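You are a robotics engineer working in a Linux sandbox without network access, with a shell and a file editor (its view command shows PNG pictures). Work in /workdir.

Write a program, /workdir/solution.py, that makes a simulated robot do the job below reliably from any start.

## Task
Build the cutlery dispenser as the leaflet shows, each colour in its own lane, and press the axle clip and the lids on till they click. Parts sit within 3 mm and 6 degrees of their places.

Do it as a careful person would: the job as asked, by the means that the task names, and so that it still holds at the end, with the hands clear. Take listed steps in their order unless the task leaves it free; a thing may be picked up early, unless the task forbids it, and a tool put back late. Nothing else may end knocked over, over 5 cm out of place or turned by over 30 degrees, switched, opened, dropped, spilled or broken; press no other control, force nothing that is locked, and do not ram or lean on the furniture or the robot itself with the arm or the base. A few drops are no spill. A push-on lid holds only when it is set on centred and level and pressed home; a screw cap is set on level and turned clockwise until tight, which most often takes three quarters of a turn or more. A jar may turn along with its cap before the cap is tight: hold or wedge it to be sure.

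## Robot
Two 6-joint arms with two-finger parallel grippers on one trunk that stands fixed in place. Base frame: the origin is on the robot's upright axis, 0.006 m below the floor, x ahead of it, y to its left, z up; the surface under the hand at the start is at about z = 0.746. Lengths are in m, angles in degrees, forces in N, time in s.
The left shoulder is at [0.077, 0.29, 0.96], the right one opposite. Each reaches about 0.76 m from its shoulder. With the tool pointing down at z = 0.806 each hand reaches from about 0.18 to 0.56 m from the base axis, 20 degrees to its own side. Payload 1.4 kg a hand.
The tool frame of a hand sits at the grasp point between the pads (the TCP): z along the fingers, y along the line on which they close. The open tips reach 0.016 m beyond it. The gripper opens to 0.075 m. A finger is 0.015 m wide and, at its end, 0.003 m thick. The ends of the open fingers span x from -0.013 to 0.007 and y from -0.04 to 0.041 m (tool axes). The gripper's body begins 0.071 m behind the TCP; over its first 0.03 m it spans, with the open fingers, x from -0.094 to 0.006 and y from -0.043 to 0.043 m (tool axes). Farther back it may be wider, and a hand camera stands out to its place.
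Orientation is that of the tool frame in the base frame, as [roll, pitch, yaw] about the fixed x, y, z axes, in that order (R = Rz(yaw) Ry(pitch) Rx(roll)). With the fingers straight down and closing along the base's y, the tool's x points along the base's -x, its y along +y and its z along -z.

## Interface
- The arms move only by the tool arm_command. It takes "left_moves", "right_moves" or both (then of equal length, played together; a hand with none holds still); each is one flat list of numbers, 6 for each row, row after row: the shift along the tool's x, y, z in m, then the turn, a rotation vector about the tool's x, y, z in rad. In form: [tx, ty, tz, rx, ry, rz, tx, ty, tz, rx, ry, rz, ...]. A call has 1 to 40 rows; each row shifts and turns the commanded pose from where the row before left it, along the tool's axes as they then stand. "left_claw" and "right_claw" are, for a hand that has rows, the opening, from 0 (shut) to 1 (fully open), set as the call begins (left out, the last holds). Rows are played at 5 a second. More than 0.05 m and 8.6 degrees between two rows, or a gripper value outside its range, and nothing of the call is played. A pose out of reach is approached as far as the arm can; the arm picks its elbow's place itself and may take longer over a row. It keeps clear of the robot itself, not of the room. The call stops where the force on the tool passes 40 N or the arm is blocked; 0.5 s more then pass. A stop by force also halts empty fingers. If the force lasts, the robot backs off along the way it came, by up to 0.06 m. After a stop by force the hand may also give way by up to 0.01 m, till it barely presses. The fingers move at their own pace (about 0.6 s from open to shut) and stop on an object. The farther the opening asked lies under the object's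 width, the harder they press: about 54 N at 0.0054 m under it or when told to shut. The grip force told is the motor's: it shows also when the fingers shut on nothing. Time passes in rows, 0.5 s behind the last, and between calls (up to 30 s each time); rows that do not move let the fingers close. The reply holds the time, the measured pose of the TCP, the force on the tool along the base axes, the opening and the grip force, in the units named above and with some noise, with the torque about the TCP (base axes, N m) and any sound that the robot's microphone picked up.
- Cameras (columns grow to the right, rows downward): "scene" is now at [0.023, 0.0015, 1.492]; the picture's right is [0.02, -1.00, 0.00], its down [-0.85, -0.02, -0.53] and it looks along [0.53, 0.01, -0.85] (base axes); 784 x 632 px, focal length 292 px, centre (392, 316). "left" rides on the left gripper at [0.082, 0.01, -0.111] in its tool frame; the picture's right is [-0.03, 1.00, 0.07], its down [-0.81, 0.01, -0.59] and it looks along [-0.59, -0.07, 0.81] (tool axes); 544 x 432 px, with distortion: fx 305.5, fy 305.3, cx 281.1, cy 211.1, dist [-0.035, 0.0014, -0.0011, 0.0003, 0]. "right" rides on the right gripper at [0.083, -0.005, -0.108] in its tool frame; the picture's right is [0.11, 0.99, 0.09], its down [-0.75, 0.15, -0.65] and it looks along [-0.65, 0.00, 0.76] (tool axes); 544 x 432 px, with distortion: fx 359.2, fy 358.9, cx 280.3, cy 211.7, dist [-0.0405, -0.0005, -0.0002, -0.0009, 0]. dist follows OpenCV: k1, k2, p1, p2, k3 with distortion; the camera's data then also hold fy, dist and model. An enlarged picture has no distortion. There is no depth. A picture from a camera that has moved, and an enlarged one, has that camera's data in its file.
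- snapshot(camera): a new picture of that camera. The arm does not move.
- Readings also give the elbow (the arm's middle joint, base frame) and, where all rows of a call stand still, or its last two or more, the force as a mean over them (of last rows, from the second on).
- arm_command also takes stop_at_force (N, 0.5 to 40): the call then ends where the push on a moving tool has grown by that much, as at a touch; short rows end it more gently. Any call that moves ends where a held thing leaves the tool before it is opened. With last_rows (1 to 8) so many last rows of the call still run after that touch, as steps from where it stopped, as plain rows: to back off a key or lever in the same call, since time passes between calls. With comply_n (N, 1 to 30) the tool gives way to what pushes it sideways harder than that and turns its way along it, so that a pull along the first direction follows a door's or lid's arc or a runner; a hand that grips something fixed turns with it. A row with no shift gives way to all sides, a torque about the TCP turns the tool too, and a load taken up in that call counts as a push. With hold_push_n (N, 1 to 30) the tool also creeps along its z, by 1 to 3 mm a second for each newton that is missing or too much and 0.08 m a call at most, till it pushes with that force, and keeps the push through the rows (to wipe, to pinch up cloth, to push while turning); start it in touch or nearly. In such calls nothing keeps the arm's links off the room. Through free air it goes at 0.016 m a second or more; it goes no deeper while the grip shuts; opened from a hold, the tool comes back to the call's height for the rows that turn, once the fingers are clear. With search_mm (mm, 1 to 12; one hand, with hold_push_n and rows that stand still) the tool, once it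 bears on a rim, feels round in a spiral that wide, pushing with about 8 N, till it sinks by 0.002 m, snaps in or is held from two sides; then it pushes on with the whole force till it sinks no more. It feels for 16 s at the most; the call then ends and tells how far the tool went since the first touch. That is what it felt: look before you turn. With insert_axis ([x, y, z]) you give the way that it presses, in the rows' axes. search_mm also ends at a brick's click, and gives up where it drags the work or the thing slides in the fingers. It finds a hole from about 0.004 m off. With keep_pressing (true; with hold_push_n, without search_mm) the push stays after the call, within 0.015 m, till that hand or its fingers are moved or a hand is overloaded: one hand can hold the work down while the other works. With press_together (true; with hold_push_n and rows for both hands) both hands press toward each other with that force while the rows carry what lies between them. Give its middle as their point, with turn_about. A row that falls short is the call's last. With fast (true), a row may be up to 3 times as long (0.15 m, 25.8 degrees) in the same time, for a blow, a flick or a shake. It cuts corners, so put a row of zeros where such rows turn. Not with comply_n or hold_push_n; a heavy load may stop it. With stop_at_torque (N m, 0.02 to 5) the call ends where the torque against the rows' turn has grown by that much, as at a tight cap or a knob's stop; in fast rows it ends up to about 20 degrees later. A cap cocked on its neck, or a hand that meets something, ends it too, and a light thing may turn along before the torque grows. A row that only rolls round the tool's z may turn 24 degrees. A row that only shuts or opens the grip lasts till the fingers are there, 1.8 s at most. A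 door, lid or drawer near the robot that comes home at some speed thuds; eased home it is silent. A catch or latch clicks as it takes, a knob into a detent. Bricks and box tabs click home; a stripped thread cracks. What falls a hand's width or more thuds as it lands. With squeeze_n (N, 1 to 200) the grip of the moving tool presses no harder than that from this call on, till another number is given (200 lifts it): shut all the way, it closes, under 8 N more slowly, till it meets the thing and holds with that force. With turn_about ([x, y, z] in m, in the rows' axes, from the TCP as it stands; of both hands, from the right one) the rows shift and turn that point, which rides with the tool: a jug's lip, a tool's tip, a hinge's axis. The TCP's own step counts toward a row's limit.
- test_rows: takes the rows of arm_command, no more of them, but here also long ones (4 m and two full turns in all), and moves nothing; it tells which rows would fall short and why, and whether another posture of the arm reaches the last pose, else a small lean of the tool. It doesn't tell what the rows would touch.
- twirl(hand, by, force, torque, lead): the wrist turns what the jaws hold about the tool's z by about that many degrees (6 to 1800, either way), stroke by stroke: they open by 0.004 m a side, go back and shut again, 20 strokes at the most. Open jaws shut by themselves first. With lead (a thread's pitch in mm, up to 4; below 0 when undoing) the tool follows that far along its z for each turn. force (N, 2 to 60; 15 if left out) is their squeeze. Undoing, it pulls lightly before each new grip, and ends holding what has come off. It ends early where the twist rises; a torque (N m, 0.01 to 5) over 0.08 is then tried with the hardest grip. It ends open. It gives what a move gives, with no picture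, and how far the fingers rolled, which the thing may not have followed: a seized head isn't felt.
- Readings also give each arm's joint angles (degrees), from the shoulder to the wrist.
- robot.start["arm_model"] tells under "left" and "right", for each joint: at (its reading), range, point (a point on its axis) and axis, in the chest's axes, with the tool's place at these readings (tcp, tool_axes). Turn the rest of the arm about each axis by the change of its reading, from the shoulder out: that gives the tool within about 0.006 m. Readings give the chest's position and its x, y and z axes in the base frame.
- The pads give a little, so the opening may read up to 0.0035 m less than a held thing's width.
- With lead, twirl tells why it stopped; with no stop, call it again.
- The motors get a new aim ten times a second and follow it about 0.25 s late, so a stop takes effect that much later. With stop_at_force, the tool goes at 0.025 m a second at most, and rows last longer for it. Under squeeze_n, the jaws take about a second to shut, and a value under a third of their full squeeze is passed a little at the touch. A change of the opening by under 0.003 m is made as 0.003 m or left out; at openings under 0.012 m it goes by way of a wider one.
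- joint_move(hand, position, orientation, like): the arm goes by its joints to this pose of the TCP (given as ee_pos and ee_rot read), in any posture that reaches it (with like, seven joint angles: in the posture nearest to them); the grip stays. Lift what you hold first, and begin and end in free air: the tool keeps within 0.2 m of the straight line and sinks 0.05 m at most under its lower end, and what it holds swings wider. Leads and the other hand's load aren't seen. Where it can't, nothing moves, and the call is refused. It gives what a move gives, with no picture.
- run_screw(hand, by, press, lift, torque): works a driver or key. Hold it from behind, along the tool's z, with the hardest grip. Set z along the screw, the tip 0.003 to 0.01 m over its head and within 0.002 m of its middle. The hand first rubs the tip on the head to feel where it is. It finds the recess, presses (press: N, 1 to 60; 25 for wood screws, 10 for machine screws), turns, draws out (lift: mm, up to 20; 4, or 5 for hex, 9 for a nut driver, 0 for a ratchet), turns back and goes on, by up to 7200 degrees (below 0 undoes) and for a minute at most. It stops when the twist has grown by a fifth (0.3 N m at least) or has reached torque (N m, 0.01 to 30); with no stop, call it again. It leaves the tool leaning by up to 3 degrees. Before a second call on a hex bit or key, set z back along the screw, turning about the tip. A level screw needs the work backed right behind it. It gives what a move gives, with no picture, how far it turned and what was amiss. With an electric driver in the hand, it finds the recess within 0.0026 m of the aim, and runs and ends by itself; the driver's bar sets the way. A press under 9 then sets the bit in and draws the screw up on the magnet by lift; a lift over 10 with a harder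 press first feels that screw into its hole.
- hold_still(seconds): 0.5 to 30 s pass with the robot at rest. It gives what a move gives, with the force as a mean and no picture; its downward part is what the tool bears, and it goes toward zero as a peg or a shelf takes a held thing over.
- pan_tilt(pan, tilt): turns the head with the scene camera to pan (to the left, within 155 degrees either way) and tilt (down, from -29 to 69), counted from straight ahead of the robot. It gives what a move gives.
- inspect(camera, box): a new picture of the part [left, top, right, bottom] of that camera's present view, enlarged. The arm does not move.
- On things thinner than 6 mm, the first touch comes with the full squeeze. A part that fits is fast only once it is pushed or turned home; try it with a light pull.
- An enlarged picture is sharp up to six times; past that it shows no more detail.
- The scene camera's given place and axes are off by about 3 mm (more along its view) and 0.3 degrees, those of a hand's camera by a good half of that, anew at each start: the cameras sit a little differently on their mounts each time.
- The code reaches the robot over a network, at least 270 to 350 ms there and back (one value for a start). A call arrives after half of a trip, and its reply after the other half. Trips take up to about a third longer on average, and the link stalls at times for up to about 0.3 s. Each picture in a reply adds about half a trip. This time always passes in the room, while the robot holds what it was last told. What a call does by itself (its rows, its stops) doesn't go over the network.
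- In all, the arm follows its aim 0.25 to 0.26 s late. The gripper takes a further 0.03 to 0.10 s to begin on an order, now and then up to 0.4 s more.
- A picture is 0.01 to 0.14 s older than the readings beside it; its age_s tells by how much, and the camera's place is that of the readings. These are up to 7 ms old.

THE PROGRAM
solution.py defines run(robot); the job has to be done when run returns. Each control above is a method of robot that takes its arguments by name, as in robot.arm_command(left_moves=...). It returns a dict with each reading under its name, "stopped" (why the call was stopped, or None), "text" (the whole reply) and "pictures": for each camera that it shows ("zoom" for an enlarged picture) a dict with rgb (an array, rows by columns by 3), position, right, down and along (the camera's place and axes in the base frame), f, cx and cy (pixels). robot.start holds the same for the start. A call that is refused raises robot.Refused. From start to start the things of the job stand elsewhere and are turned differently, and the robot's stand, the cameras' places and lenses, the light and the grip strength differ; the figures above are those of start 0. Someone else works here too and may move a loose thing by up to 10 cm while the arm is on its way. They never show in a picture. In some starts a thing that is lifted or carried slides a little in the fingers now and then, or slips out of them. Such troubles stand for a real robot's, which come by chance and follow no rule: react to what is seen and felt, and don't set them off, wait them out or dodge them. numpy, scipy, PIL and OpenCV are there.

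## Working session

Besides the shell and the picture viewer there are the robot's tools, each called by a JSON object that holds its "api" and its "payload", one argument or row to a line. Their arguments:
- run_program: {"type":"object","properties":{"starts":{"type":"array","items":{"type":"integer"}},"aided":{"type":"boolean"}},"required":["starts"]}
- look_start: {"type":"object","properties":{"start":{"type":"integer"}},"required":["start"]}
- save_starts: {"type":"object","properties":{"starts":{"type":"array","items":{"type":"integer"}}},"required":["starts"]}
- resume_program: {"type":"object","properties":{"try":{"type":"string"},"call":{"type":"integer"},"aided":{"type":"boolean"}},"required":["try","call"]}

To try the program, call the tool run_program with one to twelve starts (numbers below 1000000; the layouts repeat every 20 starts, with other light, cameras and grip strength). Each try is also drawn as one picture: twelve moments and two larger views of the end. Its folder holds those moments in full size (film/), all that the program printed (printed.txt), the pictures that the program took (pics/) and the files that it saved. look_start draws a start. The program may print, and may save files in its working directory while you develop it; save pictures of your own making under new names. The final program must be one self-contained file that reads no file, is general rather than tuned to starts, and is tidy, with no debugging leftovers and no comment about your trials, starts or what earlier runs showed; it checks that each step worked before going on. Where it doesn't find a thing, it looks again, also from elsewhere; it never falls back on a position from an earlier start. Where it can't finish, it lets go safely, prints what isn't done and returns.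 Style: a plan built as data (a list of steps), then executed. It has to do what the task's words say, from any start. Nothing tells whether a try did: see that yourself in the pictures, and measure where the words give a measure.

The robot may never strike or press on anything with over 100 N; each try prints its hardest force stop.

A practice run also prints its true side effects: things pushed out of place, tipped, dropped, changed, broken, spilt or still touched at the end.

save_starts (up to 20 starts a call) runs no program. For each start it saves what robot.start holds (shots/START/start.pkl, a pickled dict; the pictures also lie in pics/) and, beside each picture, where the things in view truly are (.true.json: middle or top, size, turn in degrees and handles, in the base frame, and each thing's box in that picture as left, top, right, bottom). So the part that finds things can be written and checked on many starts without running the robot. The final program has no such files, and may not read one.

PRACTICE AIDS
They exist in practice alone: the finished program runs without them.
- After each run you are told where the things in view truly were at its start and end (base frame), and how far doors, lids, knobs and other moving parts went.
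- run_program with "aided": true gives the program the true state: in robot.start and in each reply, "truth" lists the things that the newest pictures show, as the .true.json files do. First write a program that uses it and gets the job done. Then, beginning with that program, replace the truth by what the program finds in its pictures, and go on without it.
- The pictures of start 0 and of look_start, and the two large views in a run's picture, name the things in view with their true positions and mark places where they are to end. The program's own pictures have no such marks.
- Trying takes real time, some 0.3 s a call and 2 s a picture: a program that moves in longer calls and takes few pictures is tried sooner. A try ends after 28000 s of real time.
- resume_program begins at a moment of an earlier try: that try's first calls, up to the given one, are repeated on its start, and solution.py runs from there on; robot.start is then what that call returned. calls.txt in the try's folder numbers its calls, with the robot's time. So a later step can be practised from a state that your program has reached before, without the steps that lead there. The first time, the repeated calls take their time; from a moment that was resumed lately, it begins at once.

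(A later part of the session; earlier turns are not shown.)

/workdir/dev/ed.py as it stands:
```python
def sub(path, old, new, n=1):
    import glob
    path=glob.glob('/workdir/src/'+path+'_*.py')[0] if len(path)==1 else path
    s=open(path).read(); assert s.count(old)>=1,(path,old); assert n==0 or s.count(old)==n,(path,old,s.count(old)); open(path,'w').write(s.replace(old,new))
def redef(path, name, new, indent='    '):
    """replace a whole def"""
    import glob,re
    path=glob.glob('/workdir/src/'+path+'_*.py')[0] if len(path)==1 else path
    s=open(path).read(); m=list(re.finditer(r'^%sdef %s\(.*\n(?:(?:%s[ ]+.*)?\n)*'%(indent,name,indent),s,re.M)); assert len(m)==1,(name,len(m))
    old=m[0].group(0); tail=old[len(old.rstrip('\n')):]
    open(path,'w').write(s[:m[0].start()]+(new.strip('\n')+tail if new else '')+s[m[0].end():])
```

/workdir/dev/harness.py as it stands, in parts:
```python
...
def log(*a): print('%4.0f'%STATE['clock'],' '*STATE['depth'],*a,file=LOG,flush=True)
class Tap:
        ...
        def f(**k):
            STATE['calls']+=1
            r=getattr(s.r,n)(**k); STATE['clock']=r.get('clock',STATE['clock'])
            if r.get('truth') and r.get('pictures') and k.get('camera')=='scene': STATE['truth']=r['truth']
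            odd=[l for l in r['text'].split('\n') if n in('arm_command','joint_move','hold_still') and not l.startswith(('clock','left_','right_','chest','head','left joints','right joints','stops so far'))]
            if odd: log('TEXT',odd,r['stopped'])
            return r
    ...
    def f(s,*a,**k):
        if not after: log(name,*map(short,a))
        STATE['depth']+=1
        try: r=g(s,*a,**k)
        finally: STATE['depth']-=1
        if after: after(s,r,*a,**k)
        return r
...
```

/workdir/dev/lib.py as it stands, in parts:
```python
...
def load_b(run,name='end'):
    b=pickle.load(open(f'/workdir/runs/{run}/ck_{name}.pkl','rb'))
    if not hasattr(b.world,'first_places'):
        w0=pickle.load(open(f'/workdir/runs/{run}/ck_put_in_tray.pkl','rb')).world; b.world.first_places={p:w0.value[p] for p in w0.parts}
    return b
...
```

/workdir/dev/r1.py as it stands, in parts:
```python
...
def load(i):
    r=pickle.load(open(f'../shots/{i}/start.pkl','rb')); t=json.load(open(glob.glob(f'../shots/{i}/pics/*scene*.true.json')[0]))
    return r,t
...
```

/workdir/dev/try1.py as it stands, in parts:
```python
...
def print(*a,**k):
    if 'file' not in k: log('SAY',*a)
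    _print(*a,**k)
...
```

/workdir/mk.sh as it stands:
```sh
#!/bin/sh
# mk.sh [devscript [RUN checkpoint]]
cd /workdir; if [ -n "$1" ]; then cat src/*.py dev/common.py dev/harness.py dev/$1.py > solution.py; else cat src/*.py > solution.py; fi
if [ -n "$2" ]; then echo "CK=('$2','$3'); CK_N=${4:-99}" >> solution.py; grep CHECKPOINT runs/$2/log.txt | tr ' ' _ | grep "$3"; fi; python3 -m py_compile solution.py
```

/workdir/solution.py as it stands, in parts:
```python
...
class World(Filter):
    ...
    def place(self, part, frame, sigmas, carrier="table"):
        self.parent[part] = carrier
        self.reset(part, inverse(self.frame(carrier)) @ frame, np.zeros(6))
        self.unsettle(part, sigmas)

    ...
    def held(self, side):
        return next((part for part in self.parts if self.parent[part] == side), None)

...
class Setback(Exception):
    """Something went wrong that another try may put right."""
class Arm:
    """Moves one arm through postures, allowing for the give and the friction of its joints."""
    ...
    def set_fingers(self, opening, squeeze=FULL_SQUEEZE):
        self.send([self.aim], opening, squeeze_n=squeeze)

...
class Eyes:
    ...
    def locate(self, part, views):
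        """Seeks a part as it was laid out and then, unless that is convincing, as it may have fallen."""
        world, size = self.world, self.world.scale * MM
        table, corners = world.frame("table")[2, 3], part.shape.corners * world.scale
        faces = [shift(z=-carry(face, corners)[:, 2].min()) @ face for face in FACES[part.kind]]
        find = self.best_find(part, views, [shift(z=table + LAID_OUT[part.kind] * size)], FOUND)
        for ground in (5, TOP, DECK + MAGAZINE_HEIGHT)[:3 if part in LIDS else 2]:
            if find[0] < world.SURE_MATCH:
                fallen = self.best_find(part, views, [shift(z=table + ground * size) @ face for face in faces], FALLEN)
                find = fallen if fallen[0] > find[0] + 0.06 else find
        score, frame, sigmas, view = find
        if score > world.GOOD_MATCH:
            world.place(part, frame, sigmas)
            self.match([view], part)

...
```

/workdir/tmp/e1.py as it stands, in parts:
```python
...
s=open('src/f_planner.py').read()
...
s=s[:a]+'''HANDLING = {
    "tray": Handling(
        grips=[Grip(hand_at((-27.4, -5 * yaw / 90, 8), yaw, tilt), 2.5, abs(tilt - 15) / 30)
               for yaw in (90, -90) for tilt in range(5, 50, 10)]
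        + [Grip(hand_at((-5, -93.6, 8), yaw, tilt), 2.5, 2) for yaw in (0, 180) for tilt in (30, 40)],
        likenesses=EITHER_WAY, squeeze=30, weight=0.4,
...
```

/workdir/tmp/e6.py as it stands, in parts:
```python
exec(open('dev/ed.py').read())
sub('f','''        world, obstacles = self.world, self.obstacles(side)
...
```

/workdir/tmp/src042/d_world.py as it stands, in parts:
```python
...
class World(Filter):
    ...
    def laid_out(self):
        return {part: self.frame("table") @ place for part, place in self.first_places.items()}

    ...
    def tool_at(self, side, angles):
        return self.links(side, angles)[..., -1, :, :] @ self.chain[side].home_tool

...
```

```bash
cd /workdir && cat src/i_plan.py; cat dev/harness.py dev/try1.py; ls runs/043_start113; tail -25 runs/043_start113/log.txt | cut -c1-200
```

```text
# ---------------------------------------------------------------- the plan

TRIES = 6


@dataclass(frozen=True)
class Step:
    action: str
    subject: object

    def __str__(self):
        return f"{self.action.replace('_', ' ')} the {self.subject}"


def preparation(arms):
    return [Step("survey", STAND), *[Step("calibrate", arm) for arm in arms]]


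def assembly(lanes):
    """The leaflet's steps. The magazines come from the left, so the farthest lane is filled first."""
    return [Step("put_in", TRAY),
            *[Step("put_in", lever) for lever in LEVERS],
            *[Step("confirm", part) for part in (TRAY, *LEVERS)],
            Step("thread", AXLE),
            Step("snap_on", CLIP),
            *[Step("put_in", magazine) for magazine in sorted(MAGAZINES, key=lambda part: lanes.get(part.colour, 0))],
            *[Step("press_on", lid) for lid in LIDS],
            Step("confirm", TRAY)]


def clearing_up(arms):
    return [Step(action, arm) for action in ("unload", "park") for arm in arms]


def carry_out(builder, step):
    """Tries a step until it has worked, and tells whether it has."""
    troubles = Setback, builder.robot.Refused
    for tried in range(TRIES):
        builder.planner.whim = 1.5 * tried
        try:
            getattr(builder, step.action)(step.subject)
            return True
        except troubles as trouble:
            print(f"{step}: {trouble}")
            with contextlib.suppress(*troubles):
                builder.recover()
    return False


def work_off(builder, steps):
    """Carries steps out in their order until one fails, and returns those that are left."""
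    return list(itertools.dropwhile(functools.partial(carry_out, builder), steps))


def run(robot):
    builder = Builder(robot)
    arms = builder.arms.values()
    undone = work_off(builder, preparation(arms))
    undone += assembly(builder.lanes) if undone else work_off(builder, assembly(builder.lanes))
    undone += [step for step in clearing_up(arms) if not carry_out(builder, step)]
    print("Not done: " + "; ".join(map(str, undone)) if undone else "The dispenser is built.")
import pickle,time,sys,os,traceback
np.set_printoptions(precision=2,suppress=True,linewidth=200)
LOG=open('log.txt','w'); STATE=dict(clock=0,calls=0,pic=0,depth=0,truth=None,view=None)
def log(*a): print('%4.0f'%STATE['clock'],' '*STATE['depth'],*a,file=LOG,flush=True)
class Tap:
    def __init__(s,r): s.r=r; s.start=r.start; s.Refused=r.Refused
    def __getattr__(s,n):
        if n.startswith('__'): raise AttributeError(n)
        def f(**k):
            STATE['calls']+=1
            r=getattr(s.r,n)(**k); STATE['clock']=r.get('clock',STATE['clock'])
            if r.get('truth') and r.get('pictures') and k.get('camera')=='scene': STATE['truth']=r['truth']
            odd=[l for l in r['text'].split('\n') if n in('arm_command','joint_move','hold_still') and not l.startswith(('clock','left_','right_','chest','head','left joints','right joints','stops so far'))]
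            if odd: log('TEXT',odd,r['stopped'])
            return r
        return f
    def __reduce__(s): return (type(None),())
def short(a):
    if isinstance(a,Arm): return a.side
    if isinstance(a,Hold): return '%s %.1f %s'%(a.side,a.cost,short(a.grip))
    if isinstance(a,Grip): return 'grip(%s z%s c%.1f)'%(a.corner[:3,3].round(0),a.corner[:3,2].round(2),a.cost)
    if isinstance(a,np.ndarray) and a.shape==(4,4): return str((a[:3,3]*1000).round(0))
    if isinstance(a,list): return '[..]'
    return '%.4f'%a if isinstance(a,float) else str(a)
def trace(cls,name,after=None):
    g=getattr(cls,name,None)
    if g is None: return
    def f(s,*a,**k):
        if not after: log(name,*map(short,a))
        STATE['depth']+=1
        try: r=g(s,*a,**k)
        finally: STATE['depth']-=1
        if after: after(s,r,*a,**k)
        return r
    setattr(cls,name,f)
U=np.r_[[MM]*3,[DEG]*3]
def rel(p):
    b=STATE['b']
    try: return (step_between(b.seat(p),b.world.frame(p))/U).round(1)
    except Exception: return ''
def a_follow(s,r,postures,opening=None,thrust=None):
    p=s.world.held(s.side)
    log('mv',s.side[0],len(postures),'' if thrust is None else 'T%.0f'%np.linalg.norm(thrust[0]),'err',((postures[-1]-s.angles)/DEG).round(1),'F',np.round(s.reply[s.side+'_contact_force']),rel(p) if p else '')
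def a_push(s,r,target,force,point,**k):
    p=s.world.held(s.side)
    log('push',s.side[0],force,'F',s.reply[s.side+'_contact_force'],'tip',(carry(s.tool,point)/MM).round(1),'rot',(step_between(target,s.tool)/U)[3:].round(1),rel(p) if p else '')
MOVES=[]
def _doubt(self, name, relative_to, point=(0, 0, 0)):
    axes = pose(self.frame(relative_to)[:3, :3], carry(self.frame(name), point))
    rates = np.linalg.solve(twists(axes), self.jacobian(name) - self.jacobian(relative_to))
    return np.sqrt(np.abs(np.diag(rates @ self.covariance @ rates.T)))
World.doubt=_doubt
_follow=Arm.follow
def follow(s,postures,opening=None,thrust=None):
    free=thrust is None; q0,a0,b0,c0=s.angles.copy(),s.aim.copy(),s.extra_friction.copy(),s.bias.copy(); _follow(s,postures,opening,thrust)
    MOVES.append((s.side,free,q0,a0,np.array(postures),s.aim.copy(),s.angles.copy(),b0,c0))
Arm.follow=follow
OPEN={}
def flush(keep=0):
    for n in sorted(OPEN)[:max(len(OPEN)-keep,0)]:
        v,O=OPEN.pop(n); cv2.imwrite('v/%03d.jpg'%n,draw(v,O.values()),[1,88])
def a_view(s,v,*a,**k):
    flush(2); STATE['pic']+=1; v.n=STATE['pic']; OPEN[v.n]=v,{}
    pickle.dump((v.camera,v.given,v.focal,v.centre,cv2.imencode('.png',v.rgb,[16,1])[1]),open('v/%03d.view'%v.n,'wb'))
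_fit=World.fit
def fit(s,views,names,keep=True):
    if not keep or not views: return _fit(s,views,names,keep)
    view=views[0]; view.k=getattr(view,'k',-1)+1; pickle.dump((names,s),open('v/%03d_%d.pkl'%(view.n,view.k),'wb'))
    cam=view.camera+' camera'; before={n:inverse(s.frame(cam))@s.frame(n) for n in names}
    r=_fit(s,views,names,keep); t=[]; S=STATE['sight']
    for n,sc in r.items():
        d,a=gap(before[n],inverse(s.frame(cam))@s.frame(n))
        t.append('%s %.2f'%(str(n)[:9],sc)+(' (%s) d%.1f a%.1f'%(' '.join('%s%.2f/%d'%(x.outline.view.camera[0],x.outline.match(0,.5)[1].mean(),len(x.outline)) for x in S if x.name==n),d/MM,a/DEG) if not t else ''))
    if r:
        for x in S:
            if x.outline.view.n in OPEN: OPEN[x.outline.view.n][1][x.name]=x.outline
    if t and not(STATE.get("quiet") and min(r.values())>.6 and d<.004): log("fit #%d"%view.n,', '.join(t[:3]))
    return r
trace(World,'_sightings',lambda s,r,*a:STATE.update(sight=r))
World.fit=fit
for n in [k for k,v in vars(Builder).items() if callable(v) and k not in('__init__','seat','short_of_seat','depth','way_to_go','is_seated','watch','look_at_work','guide','aim','seating','present_hold','pick_up','ways_to_hold','seek','unload','has_entered','bearer','bear_down','insist_on_seat','find_again','withdraw','park','line_up','ways_to_seat','ways_to_take')]: trace(Builder,n)
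trace(Builder,'watch',lambda s,r,arm,p,*a,**k:log('watch',rel(p),'sd',(s.world.doubt(p,STAND)/U).round(1)))
def a_seated(s,r,p,**k):
    t=''
    if STATE['truth']:
        B,_=truth_frames(STATE['truth'])
        if p in B and STAND in B: t='true %s'%(step_between(B[STAND]@inverse(s.world.frame(STAND))@s.seat(p),B[p])/U).round(1)
    log('SEATED',p,r,rel(p),t)
trace(Builder,'is_seated',a_seated)
trace(Arm,'follow',a_follow); trace(Arm,'push',a_push); trace(Eyes,'view',a_view)
trace(Arm,'settle',lambda s,r,*a,**k:log('settled %.2f'%(s.correction(*a[:3])[0]/MM)))
trace(Arm,'set_fingers',lambda s,r,*a,**k:log('fingers',a,s.opening,s.reply[s.side+'_gripper_force']))
def checkpoint(b,name):
    b._calls=STATE['calls']; flush(); pickle.dump(MOVES,open('moves.pkl','wb')); pickle.dump(b,open('ck_%s.pkl'%name.replace(' ','_'),'wb')); log('CHECKPOINT',name,'call',STATE['calls'])
def restore(robot,path):
    b=pickle.load(open(path,'rb')); b.robot=b.eyes.robot=robot; STATE['calls']=getattr(b,'_calls',355)
    b.planner.whim=0
    for a in b.arms.values(): a.robot=robot; a.heard_click=False
    if not hasattr(b.world,'first_places'):
        w0=pickle.load(open(os.path.dirname(path)+'/ck_put_in_tray.pkl','rb')).world; b.world.first_places={p:w0.value[p] for p in w0.parts}
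    return b
import types; _m=types.ModuleType('sol'); sys.modules['sol']=_m
for _c in (Builder,World,Arm,Eyes,Planner,Part,Grip,Chain,View): _c.__module__='sol'; setattr(_m,_c.__name__,_c)
_stock=Builder.take_stock
def take_stock(s,*a):
    STATE['quiet']=1
    try: _stock(s,*a)
    finally: STATE['quiet']=0
Builder.take_stock=take_stock
trace(Builder,'find_again',lambda s,r,p:log('found',p,rel(p)))
CK=None
_run=run; _carry=carry_out
def carry_out(b,step):
    if step.action not in('unload','park','calibrate','survey','confirm'): checkpoint(b,step.action+'_'+str(step.subject))
    return _carry(b,step)
_print=print
def print(*a,**k):
    if 'file' not in k: log('SAY',*a)
    _print(*a,**k)
def run(robot):
    os.makedirs('v',exist_ok=True); robot=Tap(robot)
    try:
        if CK:
            b=STATE['b']=restore(robot,'/workdir/runs/%s/ck_%s.pkl'%CK); steps=assembly(b.lanes)
            work_off(b,steps[[(s.action+'_'+str(s.subject)).replace(' ','_') for s in steps].index(CK[1]):][:CK_N])
        else: _run(robot)
    finally: checkpoint(STATE['b'],'end')
_init=Builder.__init__
def init(s,r): STATE['b']=s; _init(s,r)
Builder.__init__=init
calls.txt
ck_end.pkl
ck_put_in_tray.pkl
film
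film.png
log.txt
moves.pkl
pics
printed.txt
solution.py
v
 212     seek_in_seat tray
 212    look_down left (0.42, 0.35, 0.76) 0.0000 30 0.3800
 234     mv l 9  err [ 0.2  0.   0.3 -0.   0.   0.2] F [1. 2. 2.] 
 234    look_down left (0.6, 0.35, 0.76) 0.0000 30 0.3800
 240     mv l 8  err [-0.  -0.2  0.  -0.   0.  -0.1] F [-2.  0. -0.] 
 240    look_down left (0.42, 0.1, 0.76) 25.0000 30 0.3800
 247     mv l 10  err [-0.   0.4 -0.2  0.1  0.1 -0.5] F [ 1. -1.  0.] 
 247    fit #53 tray 0.58 (l0.62/47) d15.0 a2.3
 247  SAY put in the tray: no grip serves for the tray
 247  recover
 247  put_in tray
 247   fetch tray
 247    take_stock
 256     mv l 18  err [-0.2 -0.2  0.3 -0.4  0.  -0.2] F [-2. -3. -1.] 
 256     fit #54 tray 0.41 (s0.38/114) d0.0 a0.0
 256     fit #54 tray 0.47 (s0.40/111) d0.0 a0.0
 256     seek_in_seat tray
 256    look_down left (0.42, 0.35, 0.76) 0.0000 30 0.3800
 279     mv l 9  err [ 0.3 -0.2  0.6 -0.4 -0.1  0.6] F [1. 3. 0.] 
 279    look_down left (0.6, 0.35, 0.76) 0.0000 30 0.3800
 284     mv l 8  err [ 0.1 -0.1 -0.2  0.2  0.1  0. ] F [-3.  1. -1.] 
 284    fit #68 tray 0.59 (l0.65/27) d1.1 a2.5
 284  SAY put in the tray: no grip serves for the tray
 284  recover
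 284  CHECKPOINT end call 131
```

View /workdir/runs/043_start113/film.png

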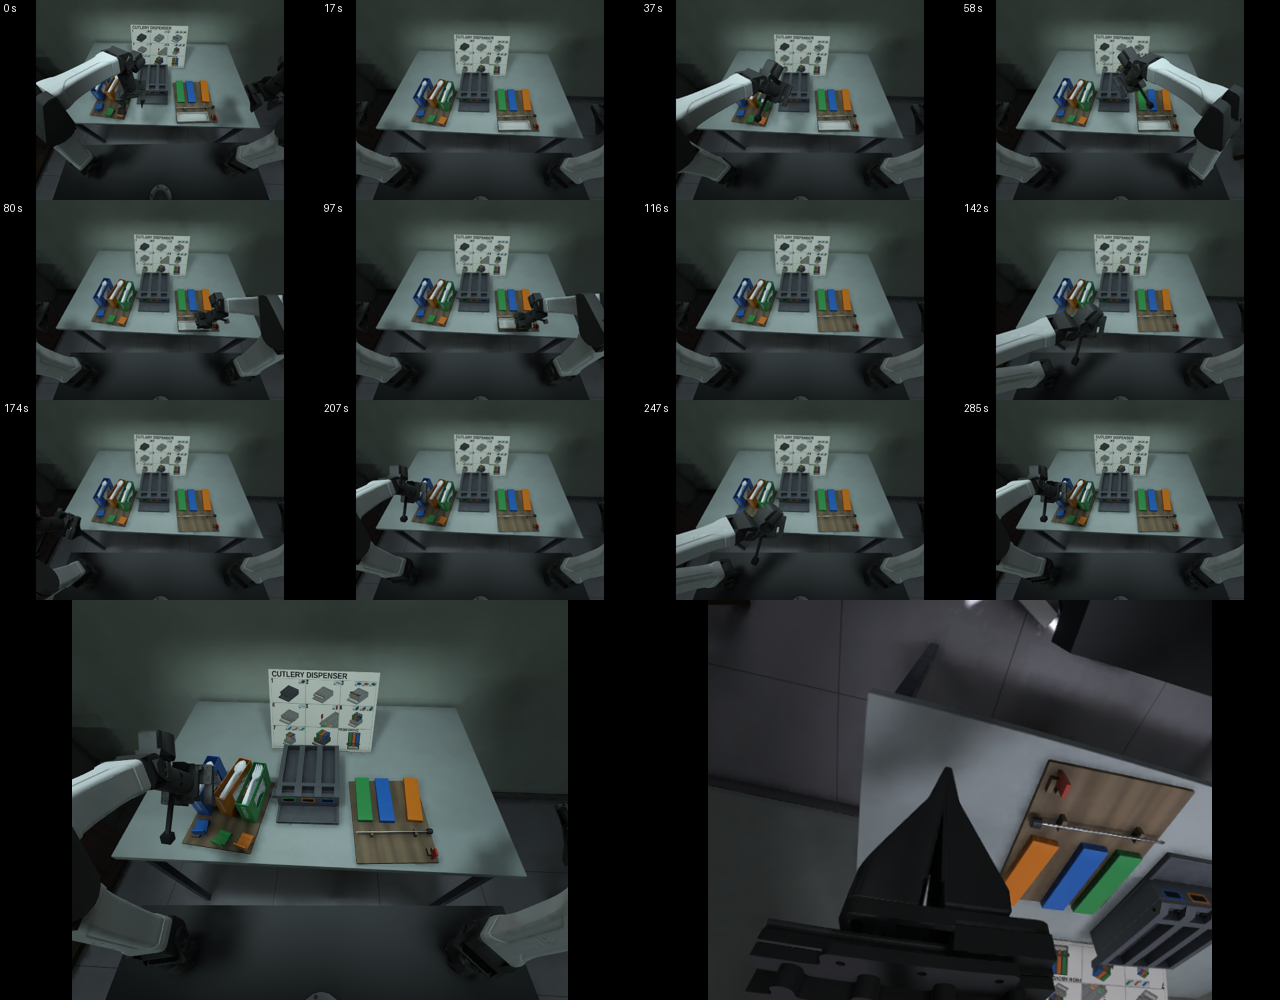

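```bash
cd /workdir && head -40 runs/043_start113/log.txt | cut -c1-170; cat dev/lib.py | head -60
```

```text
   0  CHECKPOINT put_in_tray call 34
   0  put_in tray
   0   fetch tray
   0    take_stock
  73     mv r 16  err [-0.2 -0.1  0.2 -0.3 -0.  -0.1] F [ 2. -3.  1.] 
  73    grasp tray right 0.3 grip([-27.  -5.   8.] z[ 0.    0.57 -0.82] c0.7)
  80     mv r 21  err [ 0.1  0.3 -0.1  0.1 -0.1 -0. ] F [ 0. -0.  2.] 
  80     fit #2 stand 0.75 (r0.75/294) d4.1 a0.5, green lid 0.77, green mag 0.80
  80     fit #2 tray 0.86 (r0.87/93) d1.1 a0.0
  80     fit #2 tray 0.87 (r0.87/93) d1.4 a0.1
  83     mv r 2  err [ 0.2  0.  -0.1 -0.1  0.1  0.3] F [ 0. -1.  2.] 
  83     fit #3 stand 0.75 (r0.74/278) d0.5 a0.1, green lid 0.86, green mag 0.75
  83     fit #3 tray 0.87 (r0.88/97) d0.2 a0.0
  83     fit #3 tray 0.88 (r0.88/97) d0.9 a0.1
  86     mv r 4  err [ 0.1 -0.2  0.2 -0.4  0.1  0.3] F [-0. -0.  2.] 
  86     fit #4 tray 0.83 (r0.85/126) d2.0 a0.1
  88      mv r 2  err [-0.2  0.1 -0.1  0.5 -0.3  0.1] F [-0. -0.  1.] 
  90      mv r 2  err [ 0.   0.1 -0.2  0.3  0.1  0.1] F [ 0. -1.  1.] 
  90     settled 0.38
  90     close_on right tray grip([-27.  -5.   8.] z[ 0.    0.57 -0.82] c0.7)
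  92      fingers (0, 30) 0.0026 30.5
  92    lift right
  94     mv r 2 T0 err [-0.  -0.5  0.  -0.1  0.  -0.2] F [-1. -1. -4.] [-139.6 -258.6    5.1   -0.1    1.1    2.3]
  95     mv r 2 T0 err [-0.   0.3 -0.2  0.3  0.   0.1] F [ 0. -0. -3.] [-136.8 -258.1   20.5   -0.1   -0.     2.5]
  97     mv r 3 T0 err [ 0.3 -0.2  0.2 -0.4 -0.1  0.2] F [-0.  1. -2.] [-138.2 -258.6   39.3   -0.2    0.7    2.7]
  97   insert right tray
 101    mv r 7  err [-0.   0.2 -0.4  0.2  0.1 -0.3] F [-3. -0. -0.] [-169.3 -249.    56.8   -0.6    0.8    2.2]
 103     TEXT ['heard: thud'] None
 103    fingers (0.022600000000000002,) 0.0224 0.0
 103  SAY put in the tray: TEST DROP
 103  recover
 104    TEXT ['heard: thud'] None
 104   fingers (0, 30) 0.0 45.2
 104  put_in tray
 104   fetch tray
 104    take_stock
 110     mv r 19  err [-0.   0.1 -0.3  0.  -0.1  0.1] F [-2.  2. -1.] 
 110     seek_in_seat tray
 110    look_down left (0.42, 0.35, 0.76) 0.0000 30 0.3800
 131     mv l 8  err [ 0.3 -0.2  0.4 -0.2  0.1  0.4] F [3. 1. 2.] 
import os,glob,pickle,time,json,sys
os.environ['OPENBLAS_NUM_THREADS']='1'
for _f in sorted(glob.glob('/workdir/src/*.py')): exec(compile(open(_f).read(),_f,'exec'))
np.set_printoptions(precision=2,suppress=True,linewidth=170)
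exec(open('/workdir/dev/common.py').read())
sys.modules['sol']=sys.modules[__name__]
def load_view(run,n):
    cam,given,f,c,png=pickle.load(open(f'/workdir/runs/{run}/v/{n:03d}.view','rb'))
    return View(cam,dict(right=given[:3,0],down=given[:3,1],along=given[:3,2],position=given[:3,3],f=f,cx=c[0]+.5,cy=c[1]+.5,rgb=cv2.imdecode(png,1)))
def load_world(run,n,k=0): return pickle.load(open(f'/workdir/runs/{run}/v/{n:03d}_{k}.pkl','rb'))
def load_b(run,name='end'):
    b=pickle.load(open(f'/workdir/runs/{run}/ck_{name}.pkl','rb'))
    if not hasattr(b.world,'first_places'):
        w0=pickle.load(open(f'/workdir/runs/{run}/ck_put_in_tray.pkl','rb')).world; b.world.first_places={p:w0.value[p] for p in w0.parts}
    return b
def why(b,side,part,grip,frames):
    w,pl=b.world,b.planner; q=w.posture(side,np.array(frames)@grip.tool(w)); sl=w.chain[side].slack(q)
    if sl.min()<-50: return 'far'
    obs={p:(p.shape,w.enlarged(w.frame(p))) for p in w.parts if p!=part}; obs['ped']=PEDESTAL,pose(); obs.update({k.kind+"rest":(RESTS[k.kind],w.enlarged(f)) for k,f in w.laid_out.items() if k.kind in RESTS})
    S=w.arm_solids(side,q,grip.opening(w))
    c=sorted([(round(float(o.clearance(s,np.linalg.inv(f)@fr,.03).min())*1000,1),str(n)[-10:],str(k)) for n,(s,fr) in S.items() for k,(o,f) in obs.items() if not(k=='ped' and s is LIMBS[1])]+[(round(float(pl.room([v],[]))*1000,1),str(n)[-10:],'table') for n,v in S.items()])
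    return 'slack %s q%s %s'%(sl.round(),(q[sl.argmin()]/DEG).round(),c[:2])
def nm(h): return '%s%.0f/%.0f%s%s(%.1f)'%(h.side[0],h.grip.corner[0,3],math.degrees(math.acos(-h.grip.corner[2,2])),'m' if h.grip.cost==6 else '','+' if h.likeness[0,0]>0 else '-',h.cost)
def ways(b,p,n=14):
    w,pl=b.world,b.planner; fr=[w.frame(p),raised(w.frame(p),.04)]
    takes=pl.holds(p,fr,HANDLING[p.kind].any_grips); puts=pl.holds(p,b.seating(p,0))
    print(p,w.frame(p)[:3,3],round(heading(w.frame(p))),w.frame(p)[2,:3]); print(' takes',len(takes),*map(nm,takes[:n])); print(' puts',len(puts),*map(nm,puts[:n])); return takes,puts
```

```bash
cd /workdir && cat src/e_arm.py
```

```text
# ---------------------------------------------------------------- moving an arm

class Setback(Exception):
    """Something went wrong that another try may put right."""


class Arm:
    """Moves one arm through postures, allowing for the give and the friction of its joints."""

    STIFFNESS = np.array([80.0, 80, 80, 10, 10, 10])
    FRICTION = np.array([0.3, 0.05, 0.4, 0.5, 0.58, 0.58]) * DEG
    FRICTION_BY_LEVER = np.array([0, 2.9, 1.0, 4.0, 0, 0]) * DEG
    JERKINESS = np.array([0.13, 0.1, 0.25, 0.08, 0.08, 0.08]) * DEG
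    MOST_BIAS = np.array([0, 2, 2, 3, 2, 0.5]) * DEG
    JOINT_SETS = np.array(list(itertools.product((0, 1), repeat=6)))
    EMPTY = 0.0, np.zeros(3)
    NO_THRUST = np.zeros(3), np.zeros(3)

    def __init__(self, robot, world, side):
        self.robot, self.world, self.side = robot, world, side
        self.chain = world.chain[side]
        self.aim = self.angles.copy()
        self.extra_friction, self.bias = np.zeros(6), np.zeros(6)
        self.pressure = np.zeros(6)
        self.load = self.EMPTY
        self.heard_click = False

    def __str__(self):
        return f"{self.side} arm"

    @property
    def angles(self):
        return self.world.angles[self.side]

    @property
    def tool(self):
        return self.world.frame(self.side)

    @property
    def opening(self):
        return self.world.opening[self.side]

    def _read(self, reply):
        self.reply = reply
        for sound in re.findall(r"\b(click|snap|pop)\b", reply["text"]):
            self.heard_click = sound != "pop"
        for side in SIDES:
            self.world.read_arm(side, reply)

    def jump(self, frame):
        """Lets the robot find its own way to a frame of the readings."""
        turns = Rotation.from_matrix(frame[:3, :3]).as_euler("xyz", degrees=True)
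        self._read(self.robot.joint_move(hand=self.side, position=frame[:3, 3].tolist(), orientation=turns.tolist()))
        self.aim = self.chain.solve(frame)

    def send(self, aims, opening=None, **options):
        rows = []
        for aim in aims:
            distance, angle = gap(self.chain.tool(self.aim), self.chain.tool(aim))
            frames = self.chain.tool(np.linspace(self.aim, aim, 2 + int(max(distance / 0.045, angle / (7.5 * DEG)))))
            rows += [step_between(a, b) for a, b in zip(frames, frames[1:])]
            self.aim = aim
        if opening is not None:
            options[f"{self.side}_claw"] = float(np.clip(opening / FULL_OPENING, 0, 1))
        for first in range(0, len(rows), 40):
            moves = {f"{self.side}_moves": np.ravel(rows[first:first + 40]).tolist()}
            self._read(self.robot.arm_command(**moves, **options))
            stopped, fell_short = self.reply["stopped"], "out of reach" in self.reply["text"]
            if stopped or fell_short:
                self.stand_fast()
            if stopped or (fell_short and len(aims) > 1):
                raise Setback(f"the {self.side} arm was stopped: {stopped or 'out of reach'}")

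    def stand_fast(self):
        """Makes the present posture the aim, from which further rows count."""
        self.aim, self.pressure = self.angles.copy(), np.zeros(6)
        with contextlib.suppress(self.robot.Refused):
            self.jump(self.chain.tool(self.angles))

    def set_fingers(self, opening, squeeze=FULL_SQUEEZE):
        self.send([self.aim], opening, squeeze_n=squeeze)

    def give(self, angles, force, point):
        """How far the joints' aims must lead for the tool to exert a force at one of its points."""
        screws = self.chain.screws(angles)
        return screws.T @ np.r_[force, np.cross(carry(self.chain.tool(angles), point), force)] / self.STIFFNESS

    def _lead(self, angles):
        weight, centre = self.load
        return self.bias + self.give(angles, weight * UP, centre)

    def follow(self, postures, opening=None, thrust=None):
        """Goes through postures, one a row.

        In touch with something, a thrust (a force and a point of the tool) is given, and a joint that
        fell short tries harder. In free air there is none, and the arm learns from where its joints end up.
        """
        reached, sense = self.angles.copy(), np.zeros(6)
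        far = np.abs(postures[-1] - reached).max() > 10 * DEG
        self.extra_friction *= 0.6 if far else 1
        levers = np.abs(self.world.levers(self.side, postures[-1]))
        band = self.FRICTION + self.FRICTION_BY_LEVER * levers + self.extra_friction
        strain = self.aim - self.angles - self._lead(self.angles) - self.pressure
        drag = np.clip(strain, -1.1 * band, 1.1 * band)
        insistence = 0 if thrust is None else 0.7 * DEG
        pressures = np.linspace(self.pressure, self.give(reached, *(thrust or self.NO_THRUST)), len(postures) + 1)[1:]
        aims = []
        for posture, self.pressure in zip(postures, pressures):
            moving = np.abs(posture - reached) > 0.05 * DEG
            sense = np.where(moving, np.sign(posture - reached), sense)
            drag = np.where(moving, sense * np.clip(sense * strain, band, band + insistence), drag)
            reached = np.where(moving, posture, reached)
            aims.append(reached + self._lead(reached) + drag + self.pressure)
        self.send(np.clip(aims + aims[-1:] * 2, *self.chain.limits.T), opening)
        if thrust is None:
            short = np.clip(reached - self.angles, -DEG, DEG) * np.abs(sense)
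            self.bias = np.clip(self.bias + (0.4 if far else 0.3) * short, -self.MOST_BIAS, self.MOST_BIAS)
            self.extra_friction += (0.15 if far else 0.3) * short * sense
            self.extra_friction = np.clip(self.extra_friction, -0.3 * band, 0.6 * DEG)

    def travel(self, postures, opening=None, pace=0.04):
        """Goes by the joints from posture to posture, easing in and out of each."""
        path = [self.angles]
        for posture in postures:
            distance, angle = gap(self.chain.tool(path[-1]), self.chain.tool(posture))
            shares = np.linspace(0, 1, 3 + int(1.3 * max(distance / pace, angle / (7 * DEG))))[1:, None]
            path += list(path[-1] + (posture - path[-1]) * (shares - 0.1 * np.sin(2 * math.pi * shares)))
        self.follow(path[1:], opening)

    def line(self, target, pace):
        """The postures on the straight way to a frame."""
        start = self.tool
        distance, angle = gap(start, target)
        shares = np.linspace(0, 1, 2 + int(max(distance, 0.15 * angle) / pace))[1:]
        postures = self.world.posture(self.side, np.array([nudged(start, step_between(start, target) * share)
                                                           for share in shares]))
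        if self.chain.slack(postures).min() < -2:
            raise Setback(f"the {self.side} arm does not reach")
        return postures

    def glide(self, target, pace=0.008, thrust=None):
        self.follow(self.line(target, pace), thrust=thrust)

    def correction(self, target, points, weights):
        """How far some points of the tool are off, and the joint step that best puts it right.

        A joint moves in jerks, so only those take part whose help is worth more than their jerk.
        """
        now, wanted = carry(self.tool, points), carry(target, points)
        screws, as_read = self.chain.screws(self.angles), carry(self.chain.tool(self.angles), points)
        rates = (screws[:3].T + np.cross(screws[3:].T, as_read[:, None])) @ weights.T
        rates = np.vstack([np.vstack(rates.transpose(0, 2, 1)) / math.sqrt(len(points)), 0.015 * screws[3:]])
        miss = ((wanted - now) @ weights.T).ravel() / math.sqrt(len(points))
        errors = np.r_[miss, 0.015 * turn_vector(target @ inverse(self.tool))]
        sizes = np.linalg.norm(rates, axis=0)
        used = rates * self.JOINT_SETS[:, None]
        steps = np.linalg.solve(used.transpose(0, 2, 1) @ used + np.diag((0.05 * sizes) ** 2),
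                                (errors @ used)[..., None])[..., 0]
        left = (((errors - steps @ rates.T) ** 2).sum(1) + ((0.05 * sizes * steps) ** 2).sum(1)
                + self.JOINT_SETS @ (self.JERKINESS * sizes) ** 2)
        return np.linalg.norm(miss), steps[1 + left[1:].argmin()]

    def nudge(self, step, thrust=None):
        self.follow([self.angles + step / 2, self.angles + step], thrust=thrust)

    def settle(self, target, points, weights, tolerance):
        """Brings some points of the tool to where they are with the tool at the target."""
        misses = []
        for _ in range(6):
            miss, step = self.correction(target, points, weights)
            misses.append(miss)
            if miss < tolerance:
                break
            if miss > 0.02 or (len(misses) > 2 and min(misses[-3:]) > 0.006):
                raise Setback(f"the {self} is not where it was sent")
            self.nudge(step)

    def push(self, target, force, point, rows=3):
        """Holds the tool toward a frame and adds a force at one of its points."""
        self.follow(np.linspace(self.angles, self.line(target, 1.0)[-1], rows + 1)[1:], thrust=(force, point))
```

```bash
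cd /workdir && python3 - <<'E'
import json,glob
t=json.load(open(glob.glob('shots/0/pics/*scene.true.json')[0]))
print(type(t)); 
for x in (t if isinstance(t,list) else t.get('things',t)): print(str(x)[:170])
E
cat src/d_world.py | sed -n 1,175p
```

```text
<class 'dict'>
{'name': 'dispenser stand', 'centre': [0.579, -0.052, 0.784], 'size': [0.219, 0.287, 0.076], 'yaw': -93.0, 'tilt': 0, 'foot_top_z': [0.746, 0.822], 'box': [374, 239, 450,
{'name': 'catch tray', 'centre': [0.344, -0.275, 0.765], 'size': [0.182, 0.055, 0.021], 'yaw': 91.0, 'tilt': 0, 'foot_top_z': [0.755, 0.776], 'box': [462, 348, 536, 370]}
{'name': 'green lever', 'centre': [0.366, 0.265, 0.772], 'size': [0.038, 0.05, 0.033], 'yaw': -90.0, 'tilt': 1, 'foot_top_z': [0.755, 0.789], 'box': [285, 340, 303, 357]}
{'name': 'green magazine', 'centre': [0.535, 0.403, 0.808], 'size': [0.042, 0.168, 0.105], 'yaw': 76.0, 'tilt': 0, 'foot_top_z': [0.755, 0.86], 'box': [225, 263, 277, 322
{'name': 'orange lever', 'centre': [0.382, 0.351, 0.772], 'size': [0.038, 0.05, 0.033], 'yaw': -120.0, 'tilt': 1, 'foot_top_z': [0.755, 0.789], 'box': [252, 332, 279, 353
{'name': 'orange magazine', 'centre': [0.533, 0.329, 0.808], 'size': [0.042, 0.168, 0.105], 'yaw': -97.0, 'tilt': 0, 'foot_top_z': [0.755, 0.86], 'box': [256, 256, 299, 3
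{'name': 'blue lever', 'centre': [0.39, 0.439, 0.772], 'size': [0.038, 0.05, 0.033], 'yaw': -97.0, 'tilt': 2, 'foot_top_z': [0.755, 0.789], 'box': [221, 330, 247, 348]}
{'name': 'blue magazine', 'centre': [0.519, 0.236, 0.808], 'size': [0.042, 0.168, 0.105], 'yaw': 73.0, 'tilt': 0, 'foot_top_z': [0.755, 0.86], 'box': [286, 301, 317, 325]
{'name': 'lever axle', 'centre': [0.406, -0.303, 0.771], 'size': [0.017, 0.017, 0.232], 'yaw': 0.0, 'tilt': 90, 'foot_top_z': [0.761, 0.781], 'box': [462, 333, 548, 340]}
{'name': 'green magazine lid', 'centre': [0.529, -0.303, 0.762], 'size': [0.048, 0.174, 0.015], 'yaw': -98.0, 'tilt': 0, 'foot_top_z': [0.755, 0.77], 'box': [488, 278, 50
{'name': 'orange magazine lid', 'centre': [0.522, -0.218, 0.762], 'size': [0.048, 0.174, 0.015], 'yaw': -91.0, 'tilt': 0, 'foot_top_z': [0.755, 0.77], 'box': [460, 311, 4
{'name': 'blue magazine lid', 'centre': [0.511, -0.371, 0.762], 'size': [0.048, 0.174, 0.015], 'yaw': -95.0, 'tilt': 0, 'foot_top_z': [0.755, 0.77], 'box': [508, 283, 534
{'name': 'axle clip', 'centre': [0.328, -0.403, 0.775], 'size': [0.006, 0.021, 0.04], 'yaw': 96.0, 'tilt': 0, 'foot_top_z': [0.755, 0.795], 'box': [545, 357, 556, 370]}
{'name': 'axle board', 'centre': [0.467, -0.303, 0.759], 'size': [0.239, 0.306, 0.027], 'yaw': -90.0, 'tilt': 0, 'foot_top_z': [0.746, 0.773], 'box': [456, 281, 554, 373]
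{'name': 'magazine board', 'centre': [0.483, 0.329, 0.755], 'size': [0.251, 0.313, 0.019], 'yaw': -101.0, 'tilt': 0, 'foot_top_z': [0.746, 0.765], 'box': [219, 311, 329, 


# ---------------------------------------------------------------- what is known of the scene

def spreads(millimetres, degrees):
    return np.r_[np.broadcast_to(millimetres, 3) * MM, np.broadcast_to(degrees, 3) * DEG]


class Filter:
    """Named values, each a vector or a frame, with one covariance over all of them."""

    def __init__(self):
        self.value, self.slot = {}, {}
        self.covariance = np.zeros((0, 0))

    def reset(self, key, value, sigmas):
        if key not in self.slot:
            self.slot[key] = len(self.covariance) + np.arange(len(sigmas))
            self.covariance = np.pad(self.covariance, (0, len(sigmas)))
        self.value[key] = value
        self.covariance[self.slot[key]] = self.covariance[:, self.slot[key]] = 0
        self.loosen(key, sigmas)

    def loosen(self, key, sigmas):
        """Adds doubt: one standard deviation for each entry, or a matrix of such columns."""
        root = np.diag(sigmas) if np.ndim(sigmas) == 1 else sigmas
        self.covariance[np.ix_(self.slot[key], self.slot[key])] += root @ root.T

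    def redefine(self, key, value, jacobian):
        """Makes a value a function of the present ones."""
        self.value[key] = value
        self.covariance[self.slot[key]] = jacobian @ self.covariance
        self.covariance[:, self.slot[key]] = self.covariance @ jacobian.T

    def picker(self, key):
        rows = np.zeros((len(self.slot[key]), len(self.covariance)))
        rows[np.arange(len(rows)), self.slot[key]] = 1
        return rows

    def stepped(self, values, step):
        return {key: nudged(value, step[self.slot[key]]) if value.ndim == 2 else value + step[self.slot[key]]
                for key, value in values.items()}

    def observe(self, jacobian, surprise, sigmas):
        shared = jacobian @ self.covariance
        gain = np.linalg.solve(shared @ jacobian.T + np.diag(np.square(sigmas)), shared).T
        self.value = self.stepped(self.value, gain @ surprise)
        self.covariance = self.covariance - gain @ shared


class World(Filter):
    """The frames of hands, cameras and parts. A part's frame is kept relative to what carries it."""

    DRIFT = np.array([0.13, 0.13, 0.18, 0.2, 0.16, 0.14]) * DEG
    BACKLASH = np.array([0.15, 0, 0, 0, 0.06, 0.05]) * DEG
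    SAG = np.array([0, 0.5, 0.5, 2, 4, 0]) * DEG
    GOOD_MATCH, SURE_MATCH = 0.5, 0.7

    def __init__(self, start):
        super().__init__()
        self.rng = np.random.default_rng(0)
        self.parent = {"table": None, "scene camera": None}
        self.chain, self.angles, self.opening, self.mount, self.backlash = {}, {}, {}, {}, {}
        self.first_places = {}
        self.reset("scale", np.ones(1), [0.05])
        self.reset("table", shift(z=0.742), spreads((0, 0, 8), (0.15, 0.15, 0)))
        for side in SIDES:
            self._add_arm(side, start)

    def _add_arm(self, side, start):
        chain = self.chain[side] = Chain(start["arm_model"][side], start["chest position"])
        self.angles[side] = np.radians(start[f"{side}_joint angles"])[JOINTS]
        self.backlash[side] = np.zeros(6)
        self.reset((side, "offsets"), np.zeros(6), np.array([0.6, 0.6, 0.6, 3.5, 1.8, 3]) * DEG)
        self.reset((side, "drift"), np.zeros(6), self.DRIFT)
        self.reset((side, "sag"), self.SAG, self.SAG)
        self.reset((side, "base"), shift(*chain.points[0]), np.zeros(6))
        # The readings are about right at the fingertips, however far the wrist's angles are off.
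        at_tips = np.linalg.solve(twists(shift(*chain.home_tool[:3, 3])), chain.screws(chain.HOME))
        at_tips[3:] = at_tips[:, :3] = 0
        self.redefine((side, "base"), self.value[side, "base"], -at_tips @ self.picker((side, "offsets")))
        self.loosen((side, "base"), spreads((4, 6, 3), (0.25, 0.3, 0)))
        self.read_arm(side, start)
        self.mount[side] = inverse(chain.tool(self.angles[side])) @ camera_frame(start["pictures"][side])
        self.parent[f"{side} camera"] = side
        self.reset(f"{side} camera", self.mount[side], spreads((1.7, 1.7, 3), 0.2))

    # ---- readings

    def read_arm(self, side, reply):
        rotation = Rotation.from_euler("xyz", reply[f"{side}_ee_rot"], degrees=True).as_matrix()
        self.opening[side] = reply[f"{side}_gripper_width"]
        angles = np.radians(reply[f"{side}_joint angles"])[JOINTS]
        self._read_tool(side, pose(rotation, reply[f"{side}_ee_pos"]), angles)

    def read_view(self, view):
        if view.camera in SIDES:
            self._read_tool(view.camera, view.given @ inverse(self.mount[view.camera]), self.angles[view.camera])
        elif "scene camera" not in self.value:
            self.reset("scene camera", view.given, spreads((3, 3, 5), 0.3))

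    def _read_tool(self, side, frame, angles):
        chain, key = self.chain[side], (side, "drift")
        tool = chain.tool(angles)
        weights = 1 / spreads(0.1, 0.05)
        rates = np.linalg.solve(twists(tool), chain.screws(angles)) * weights[:, None]
        angles = angles + np.linalg.solve(rates.T @ rates + np.eye(6) / (0.3 * DEG) ** 2,
                                          rates.T @ (weights * step_between(tool, frame)))
        travel, self.angles[side] = angles - self.angles[side], angles
        self.backlash[side] = np.clip(self.backlash[side] - 0.7 * travel, -self.BACKLASH, self.BACKLASH)
        moved = np.maximum(np.abs(travel) - 0.08 * DEG, 0)
        memory = np.exp(-moved.sum() / (60 * DEG) - np.minimum(moved, self.BACKLASH) / (1.5 * DEG))
        self.redefine(key, memory * self.value[key], memory[:, None] * self.picker(key))
        self.loosen(key, self.DRIFT * np.sqrt(1 - memory ** 2))

    # ---- frames

    @property
    def scale(self):
        return self.value["scale"][0]

    @property
    def parts(self):
        return [name for name in self.parent if isinstance(name, Part) and self.knows(name)]

    @property
    def laid_out(self):
        return {part: self.frame("table") @ place for part, place in self.first_places.items()}

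    def knows(self, name):
        return not isinstance(name, Part) or (name in self.parent and self.knows(self.parent[name]))

    def sized(self, frame):
        """A frame whose position is in the kit's nominal millimetres, in metres."""
        return pose(frame[:3, :3], frame[:3, 3] * self.scale * MM)

    def levers(self, side, angles):
        """The lever on which the hand's weight works at each joint."""
        chain = self.chain[side]
        screws = chain.screws(angles)
        return -(screws[:3].T + np.cross(screws[3:].T, carry(chain.tool(angles), [-0.04, 0, -0.09])))[:, 2]

    def joint_errors(self, side, angles):
        return (self.value[side, "offsets"] + self.value[side, "drift"] + self.backlash[side]
                + self.value[side, "sag"] * self.levers(side, angles))

    def footing(self, side):
        return self.value[side, "base"] @ shift(*-self.chain[side].points[0])

    def posture(self, side, tools):
        """The readings at which the tool truly is at a frame, or at each of some frames close together."""
        true = self.chain[side].solve(inverse(self.footing(side)) @ tools)
        return true - self.joint_errors(side, np.nan_to_num(true.reshape(-1, 6)[-1]) - self.value[side, "offsets"])

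    def links(self, side, angles):
        errors = self.joint_errors(side, np.reshape(angles, (-1, 6))[-1])
        return self.footing(side) @ self.chain[side].links(angles + errors)

    def tool_at(self, side, angles):
        return self.links(side, angles)[..., -1, :, :] @ self.chain[side].home_tool

    def frame(self, name):
        if name in SIDES:
            return self.tool_at(name, self.angles[name])
        if isinstance(name, tuple):
            side, sign = name
            return self.frame(side) @ shift(y=sign * self.opening[side] / 2)
        return np.eye(4) if name is None else self.frame(self.parent[name]) @ self.value[name]

    def jacobian(self, name):
        """How a frame moves in the base frame with each of the filter's entries."""
        if name is None:
            return np.zeros((6, len(self.covariance)))
        if isinstance(name, tuple):
            return self.jacobian(name[0])
```

```bash
cd /workdir && cat > dev/edge.py <<'E'
exec(open('/workdir/dev/lib.py').read())
import collections
tot=collections.defaultdict(list)
for run in sorted(sum([glob.glob('/workdir/runs/%s*'%p) for p in sys.argv[1:]],[])):
    r=os.path.basename(run); b=load_b(r,'put_in_tray'); w=b.world
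    front=min(f[0,3] for f in w.laid_out.values())
    M=pickle.load(open(run+'/moves.pkl','rb')); i=0; cur=None; acc=collections.defaultdict(lambda:[0,0,1])
    for l in open(run+'/log.txt'):
        t=l.split()
        if t[1]=='CHECKPOINT': cur=t[-3].split('_')[-1]
        if t[1]=='mv':
            m=M[i]; i+=1
            if l.count('[')==3:
                x=w.tool_at(m[0],m[4])[:,0,3]-front
                a=acc[cur]; a[0]+=(x<-.03).sum(); a[1]+=len(x); a[2]=min(a[2],x.min())
    print(r,'%.3f'%front,' '.join('%s %d/%d %.0f'%(k,v[0],v[1],v[2]*1000) for k,v in acc.items()))
E
python3 dev/edge.py 040 041 042
```

```text
040_start100 0.332 tray 0/91 -11 lever 0/233 -15 axle 0/147 3 clip 0/203 -3 magazine 0/212 61 lid 0/225 24
040_start102 0.332 tray 6/47 -48 lever 16/182 -118 axle 0/144 68 clip 0/109 2 magazine 0/185 141 lid 0/212 19
040_start103 0.365 tray 11/74 -36 lever 7/170 -59 axle 0/99 70 clip 0/87 1 magazine 0/205 -7 lid 0/205 -6
040_start105 0.328 tray 6/47 -50 lever 5/199 -45 axle 0/115 35 clip 15/175 -67 magazine 0/254 43 lid 22/253 -113
040_start107 0.401 tray 0/68 22 lever 32/289 -54 axle 0/109 45 clip 0/94 -10 magazine 0/190 37 lid 44/315 -180
040_start116 0.358 tray 0/70 -26 lever 0/203 -16 axle 0/145 58 clip 0/140 -4 magazine 0/345 -2 lid 20/271 -151
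040_start118 0.351 tray 0/73 0 lever 14/292 -124 axle 0/103 76 clip 9/106 -51 magazine 0/186 40 lid 0/242 -28
040_start119 0.359 tray 0/72 -16 lever 13/186 -68 axle 0/131 69 clip 0/80 -5 magazine 0/204 45 lid 0/209 -4
041_start101 0.349 tray 16/96 -49 lever 1/211 -31 axle 0/93 56 clip 0/162 -14 magazine 0/197 45 lid 19/294 -148
041_start104 0.329 tray 0/52 -21 lever 0/197 21 axle 0/117 63 clip 0/110 -1 magazine 0/189 70 lid 11/218 -79
041_start106 0.364 tray 8/45 -61 lever 0/156 -21 axle 0/106 77 clip 0/78 -9 magazine 0/205 -28 lid 37/246 -162
041_start108 0.364 tray 0/74 -16 lever 0/184 -1 axle 0/113 68 clip 0/80 -7 magazine 8/322 -49 lid 0/186 11
041_start109 0.350 tray 0/63 -25 lever 45/193 -135 axle 0/122 75 clip 0/112 -16 magazine 0/205 22 lid 61/240 -148
041_start110 0.329 tray 0/77 -21 lever 0/209 7 axle 0/132 70
041_start111 0.363 tray 0/40 -24 lever 0/178 -8 axle 0/92 90 clip 0/73 -10 magazine 0/230 22 lid 36/235 -162
041_start112 0.372 tray 12/69 -38 lever 29/181 -138 axle 0/121 63 clip 0/88 -10 magazine 0/195 21 lid 25/251 -91
042_start113 0.331 tray 17/55 -63 lever 0/184 -10 axle 0/131 80 clip 4/128 -40 magazine 0/217 83 lid 0/208 -29
042_start114 0.355 tray 10/43 -62 lever 16/169 -50 axle 0/123 16 clip 6/104 -52 magazine 22/247 -77 lid 0/204 12
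042_start115 0.402 tray 43/86 -109 lever 37/243 -79 axle 0/118 63 clip 0/80 -8 magazine 60/328 -164 lid 24/233 -123
042_start117 0.373 tray 9/48 -65 lever 18/270 -78 axle 0/107 55 clip 0/81 -6 magazine 24/227 -118 lid 42/234 -163
042_start121 0.349 tray 13/72 -38 lever 0/164 -3 axle 0/108 57 clip 17/120 -57 magazine 0/213 26 lid 17/230 -139
042_start128 0.368 tray 26/101 -91 lever 0/215 -20 axle 0/118 67 clip 0/102 -9 magazine 0/212 35 lid 0/186 11
042_start130 0.332 tray 0/51 -22 lever 0/197 9 axle 0/136 66 clip 0/132 -15 magazine 0/206 142 lid 20/290 -123
042_start136 0.364 tray 25/73 -93 lever 0/211 -27 axle 0/99 58 clip 0/90 8 magazine 0/236 30 lid 21/272 -157
```

```bash
cd /workdir && python3 - <<'E'
exec(open('dev/ed.py').read())
sub('g','''        if score > world.GOOD_MATCH:
            world.place(part, frame, sigmas)''','''        if score > (world.GOOD_MATCH if views[0].camera == "scene" else world.SURE_MATCH):
            world.place(part, frame, sigmas)''')
E
cat > dev/drop.py <<'E'

_run2=run; _follow2=Arm.follow
def follow2(s,postures,opening=None,thrust=None):
    if STATE.get('drop') and s.world.held(s.side) and len(postures)>10:
        n=STATE.pop('drop'); _follow2(s,postures[:n]); s.set_fingers(s.opening+.02); raise Setback('TEST DROP')
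    _follow2(s,postures,opening,thrust)
Arm.follow=follow2
STATE['drop']=2
E
./mk.sh try1 042_start114 thread_axle 2; cat dev/drop.py >> solution.py; grep -n CHECKPOINT runs/042_start114/log.txt | grep axle; sed -n 204,209p runs/042_start114/calls.txt | cut -c1-100
```

```text
_398__CHECKPOINT_thread_axle_call_206
322: 398  CHECKPOINT thread_axle call 206
204 405.4 s inspect
205 406.6 s inspect
206 407.2 s snapshot
207 408.1 s inspect
208 415.1 s arm_command
209 415.4 s snapshot
```

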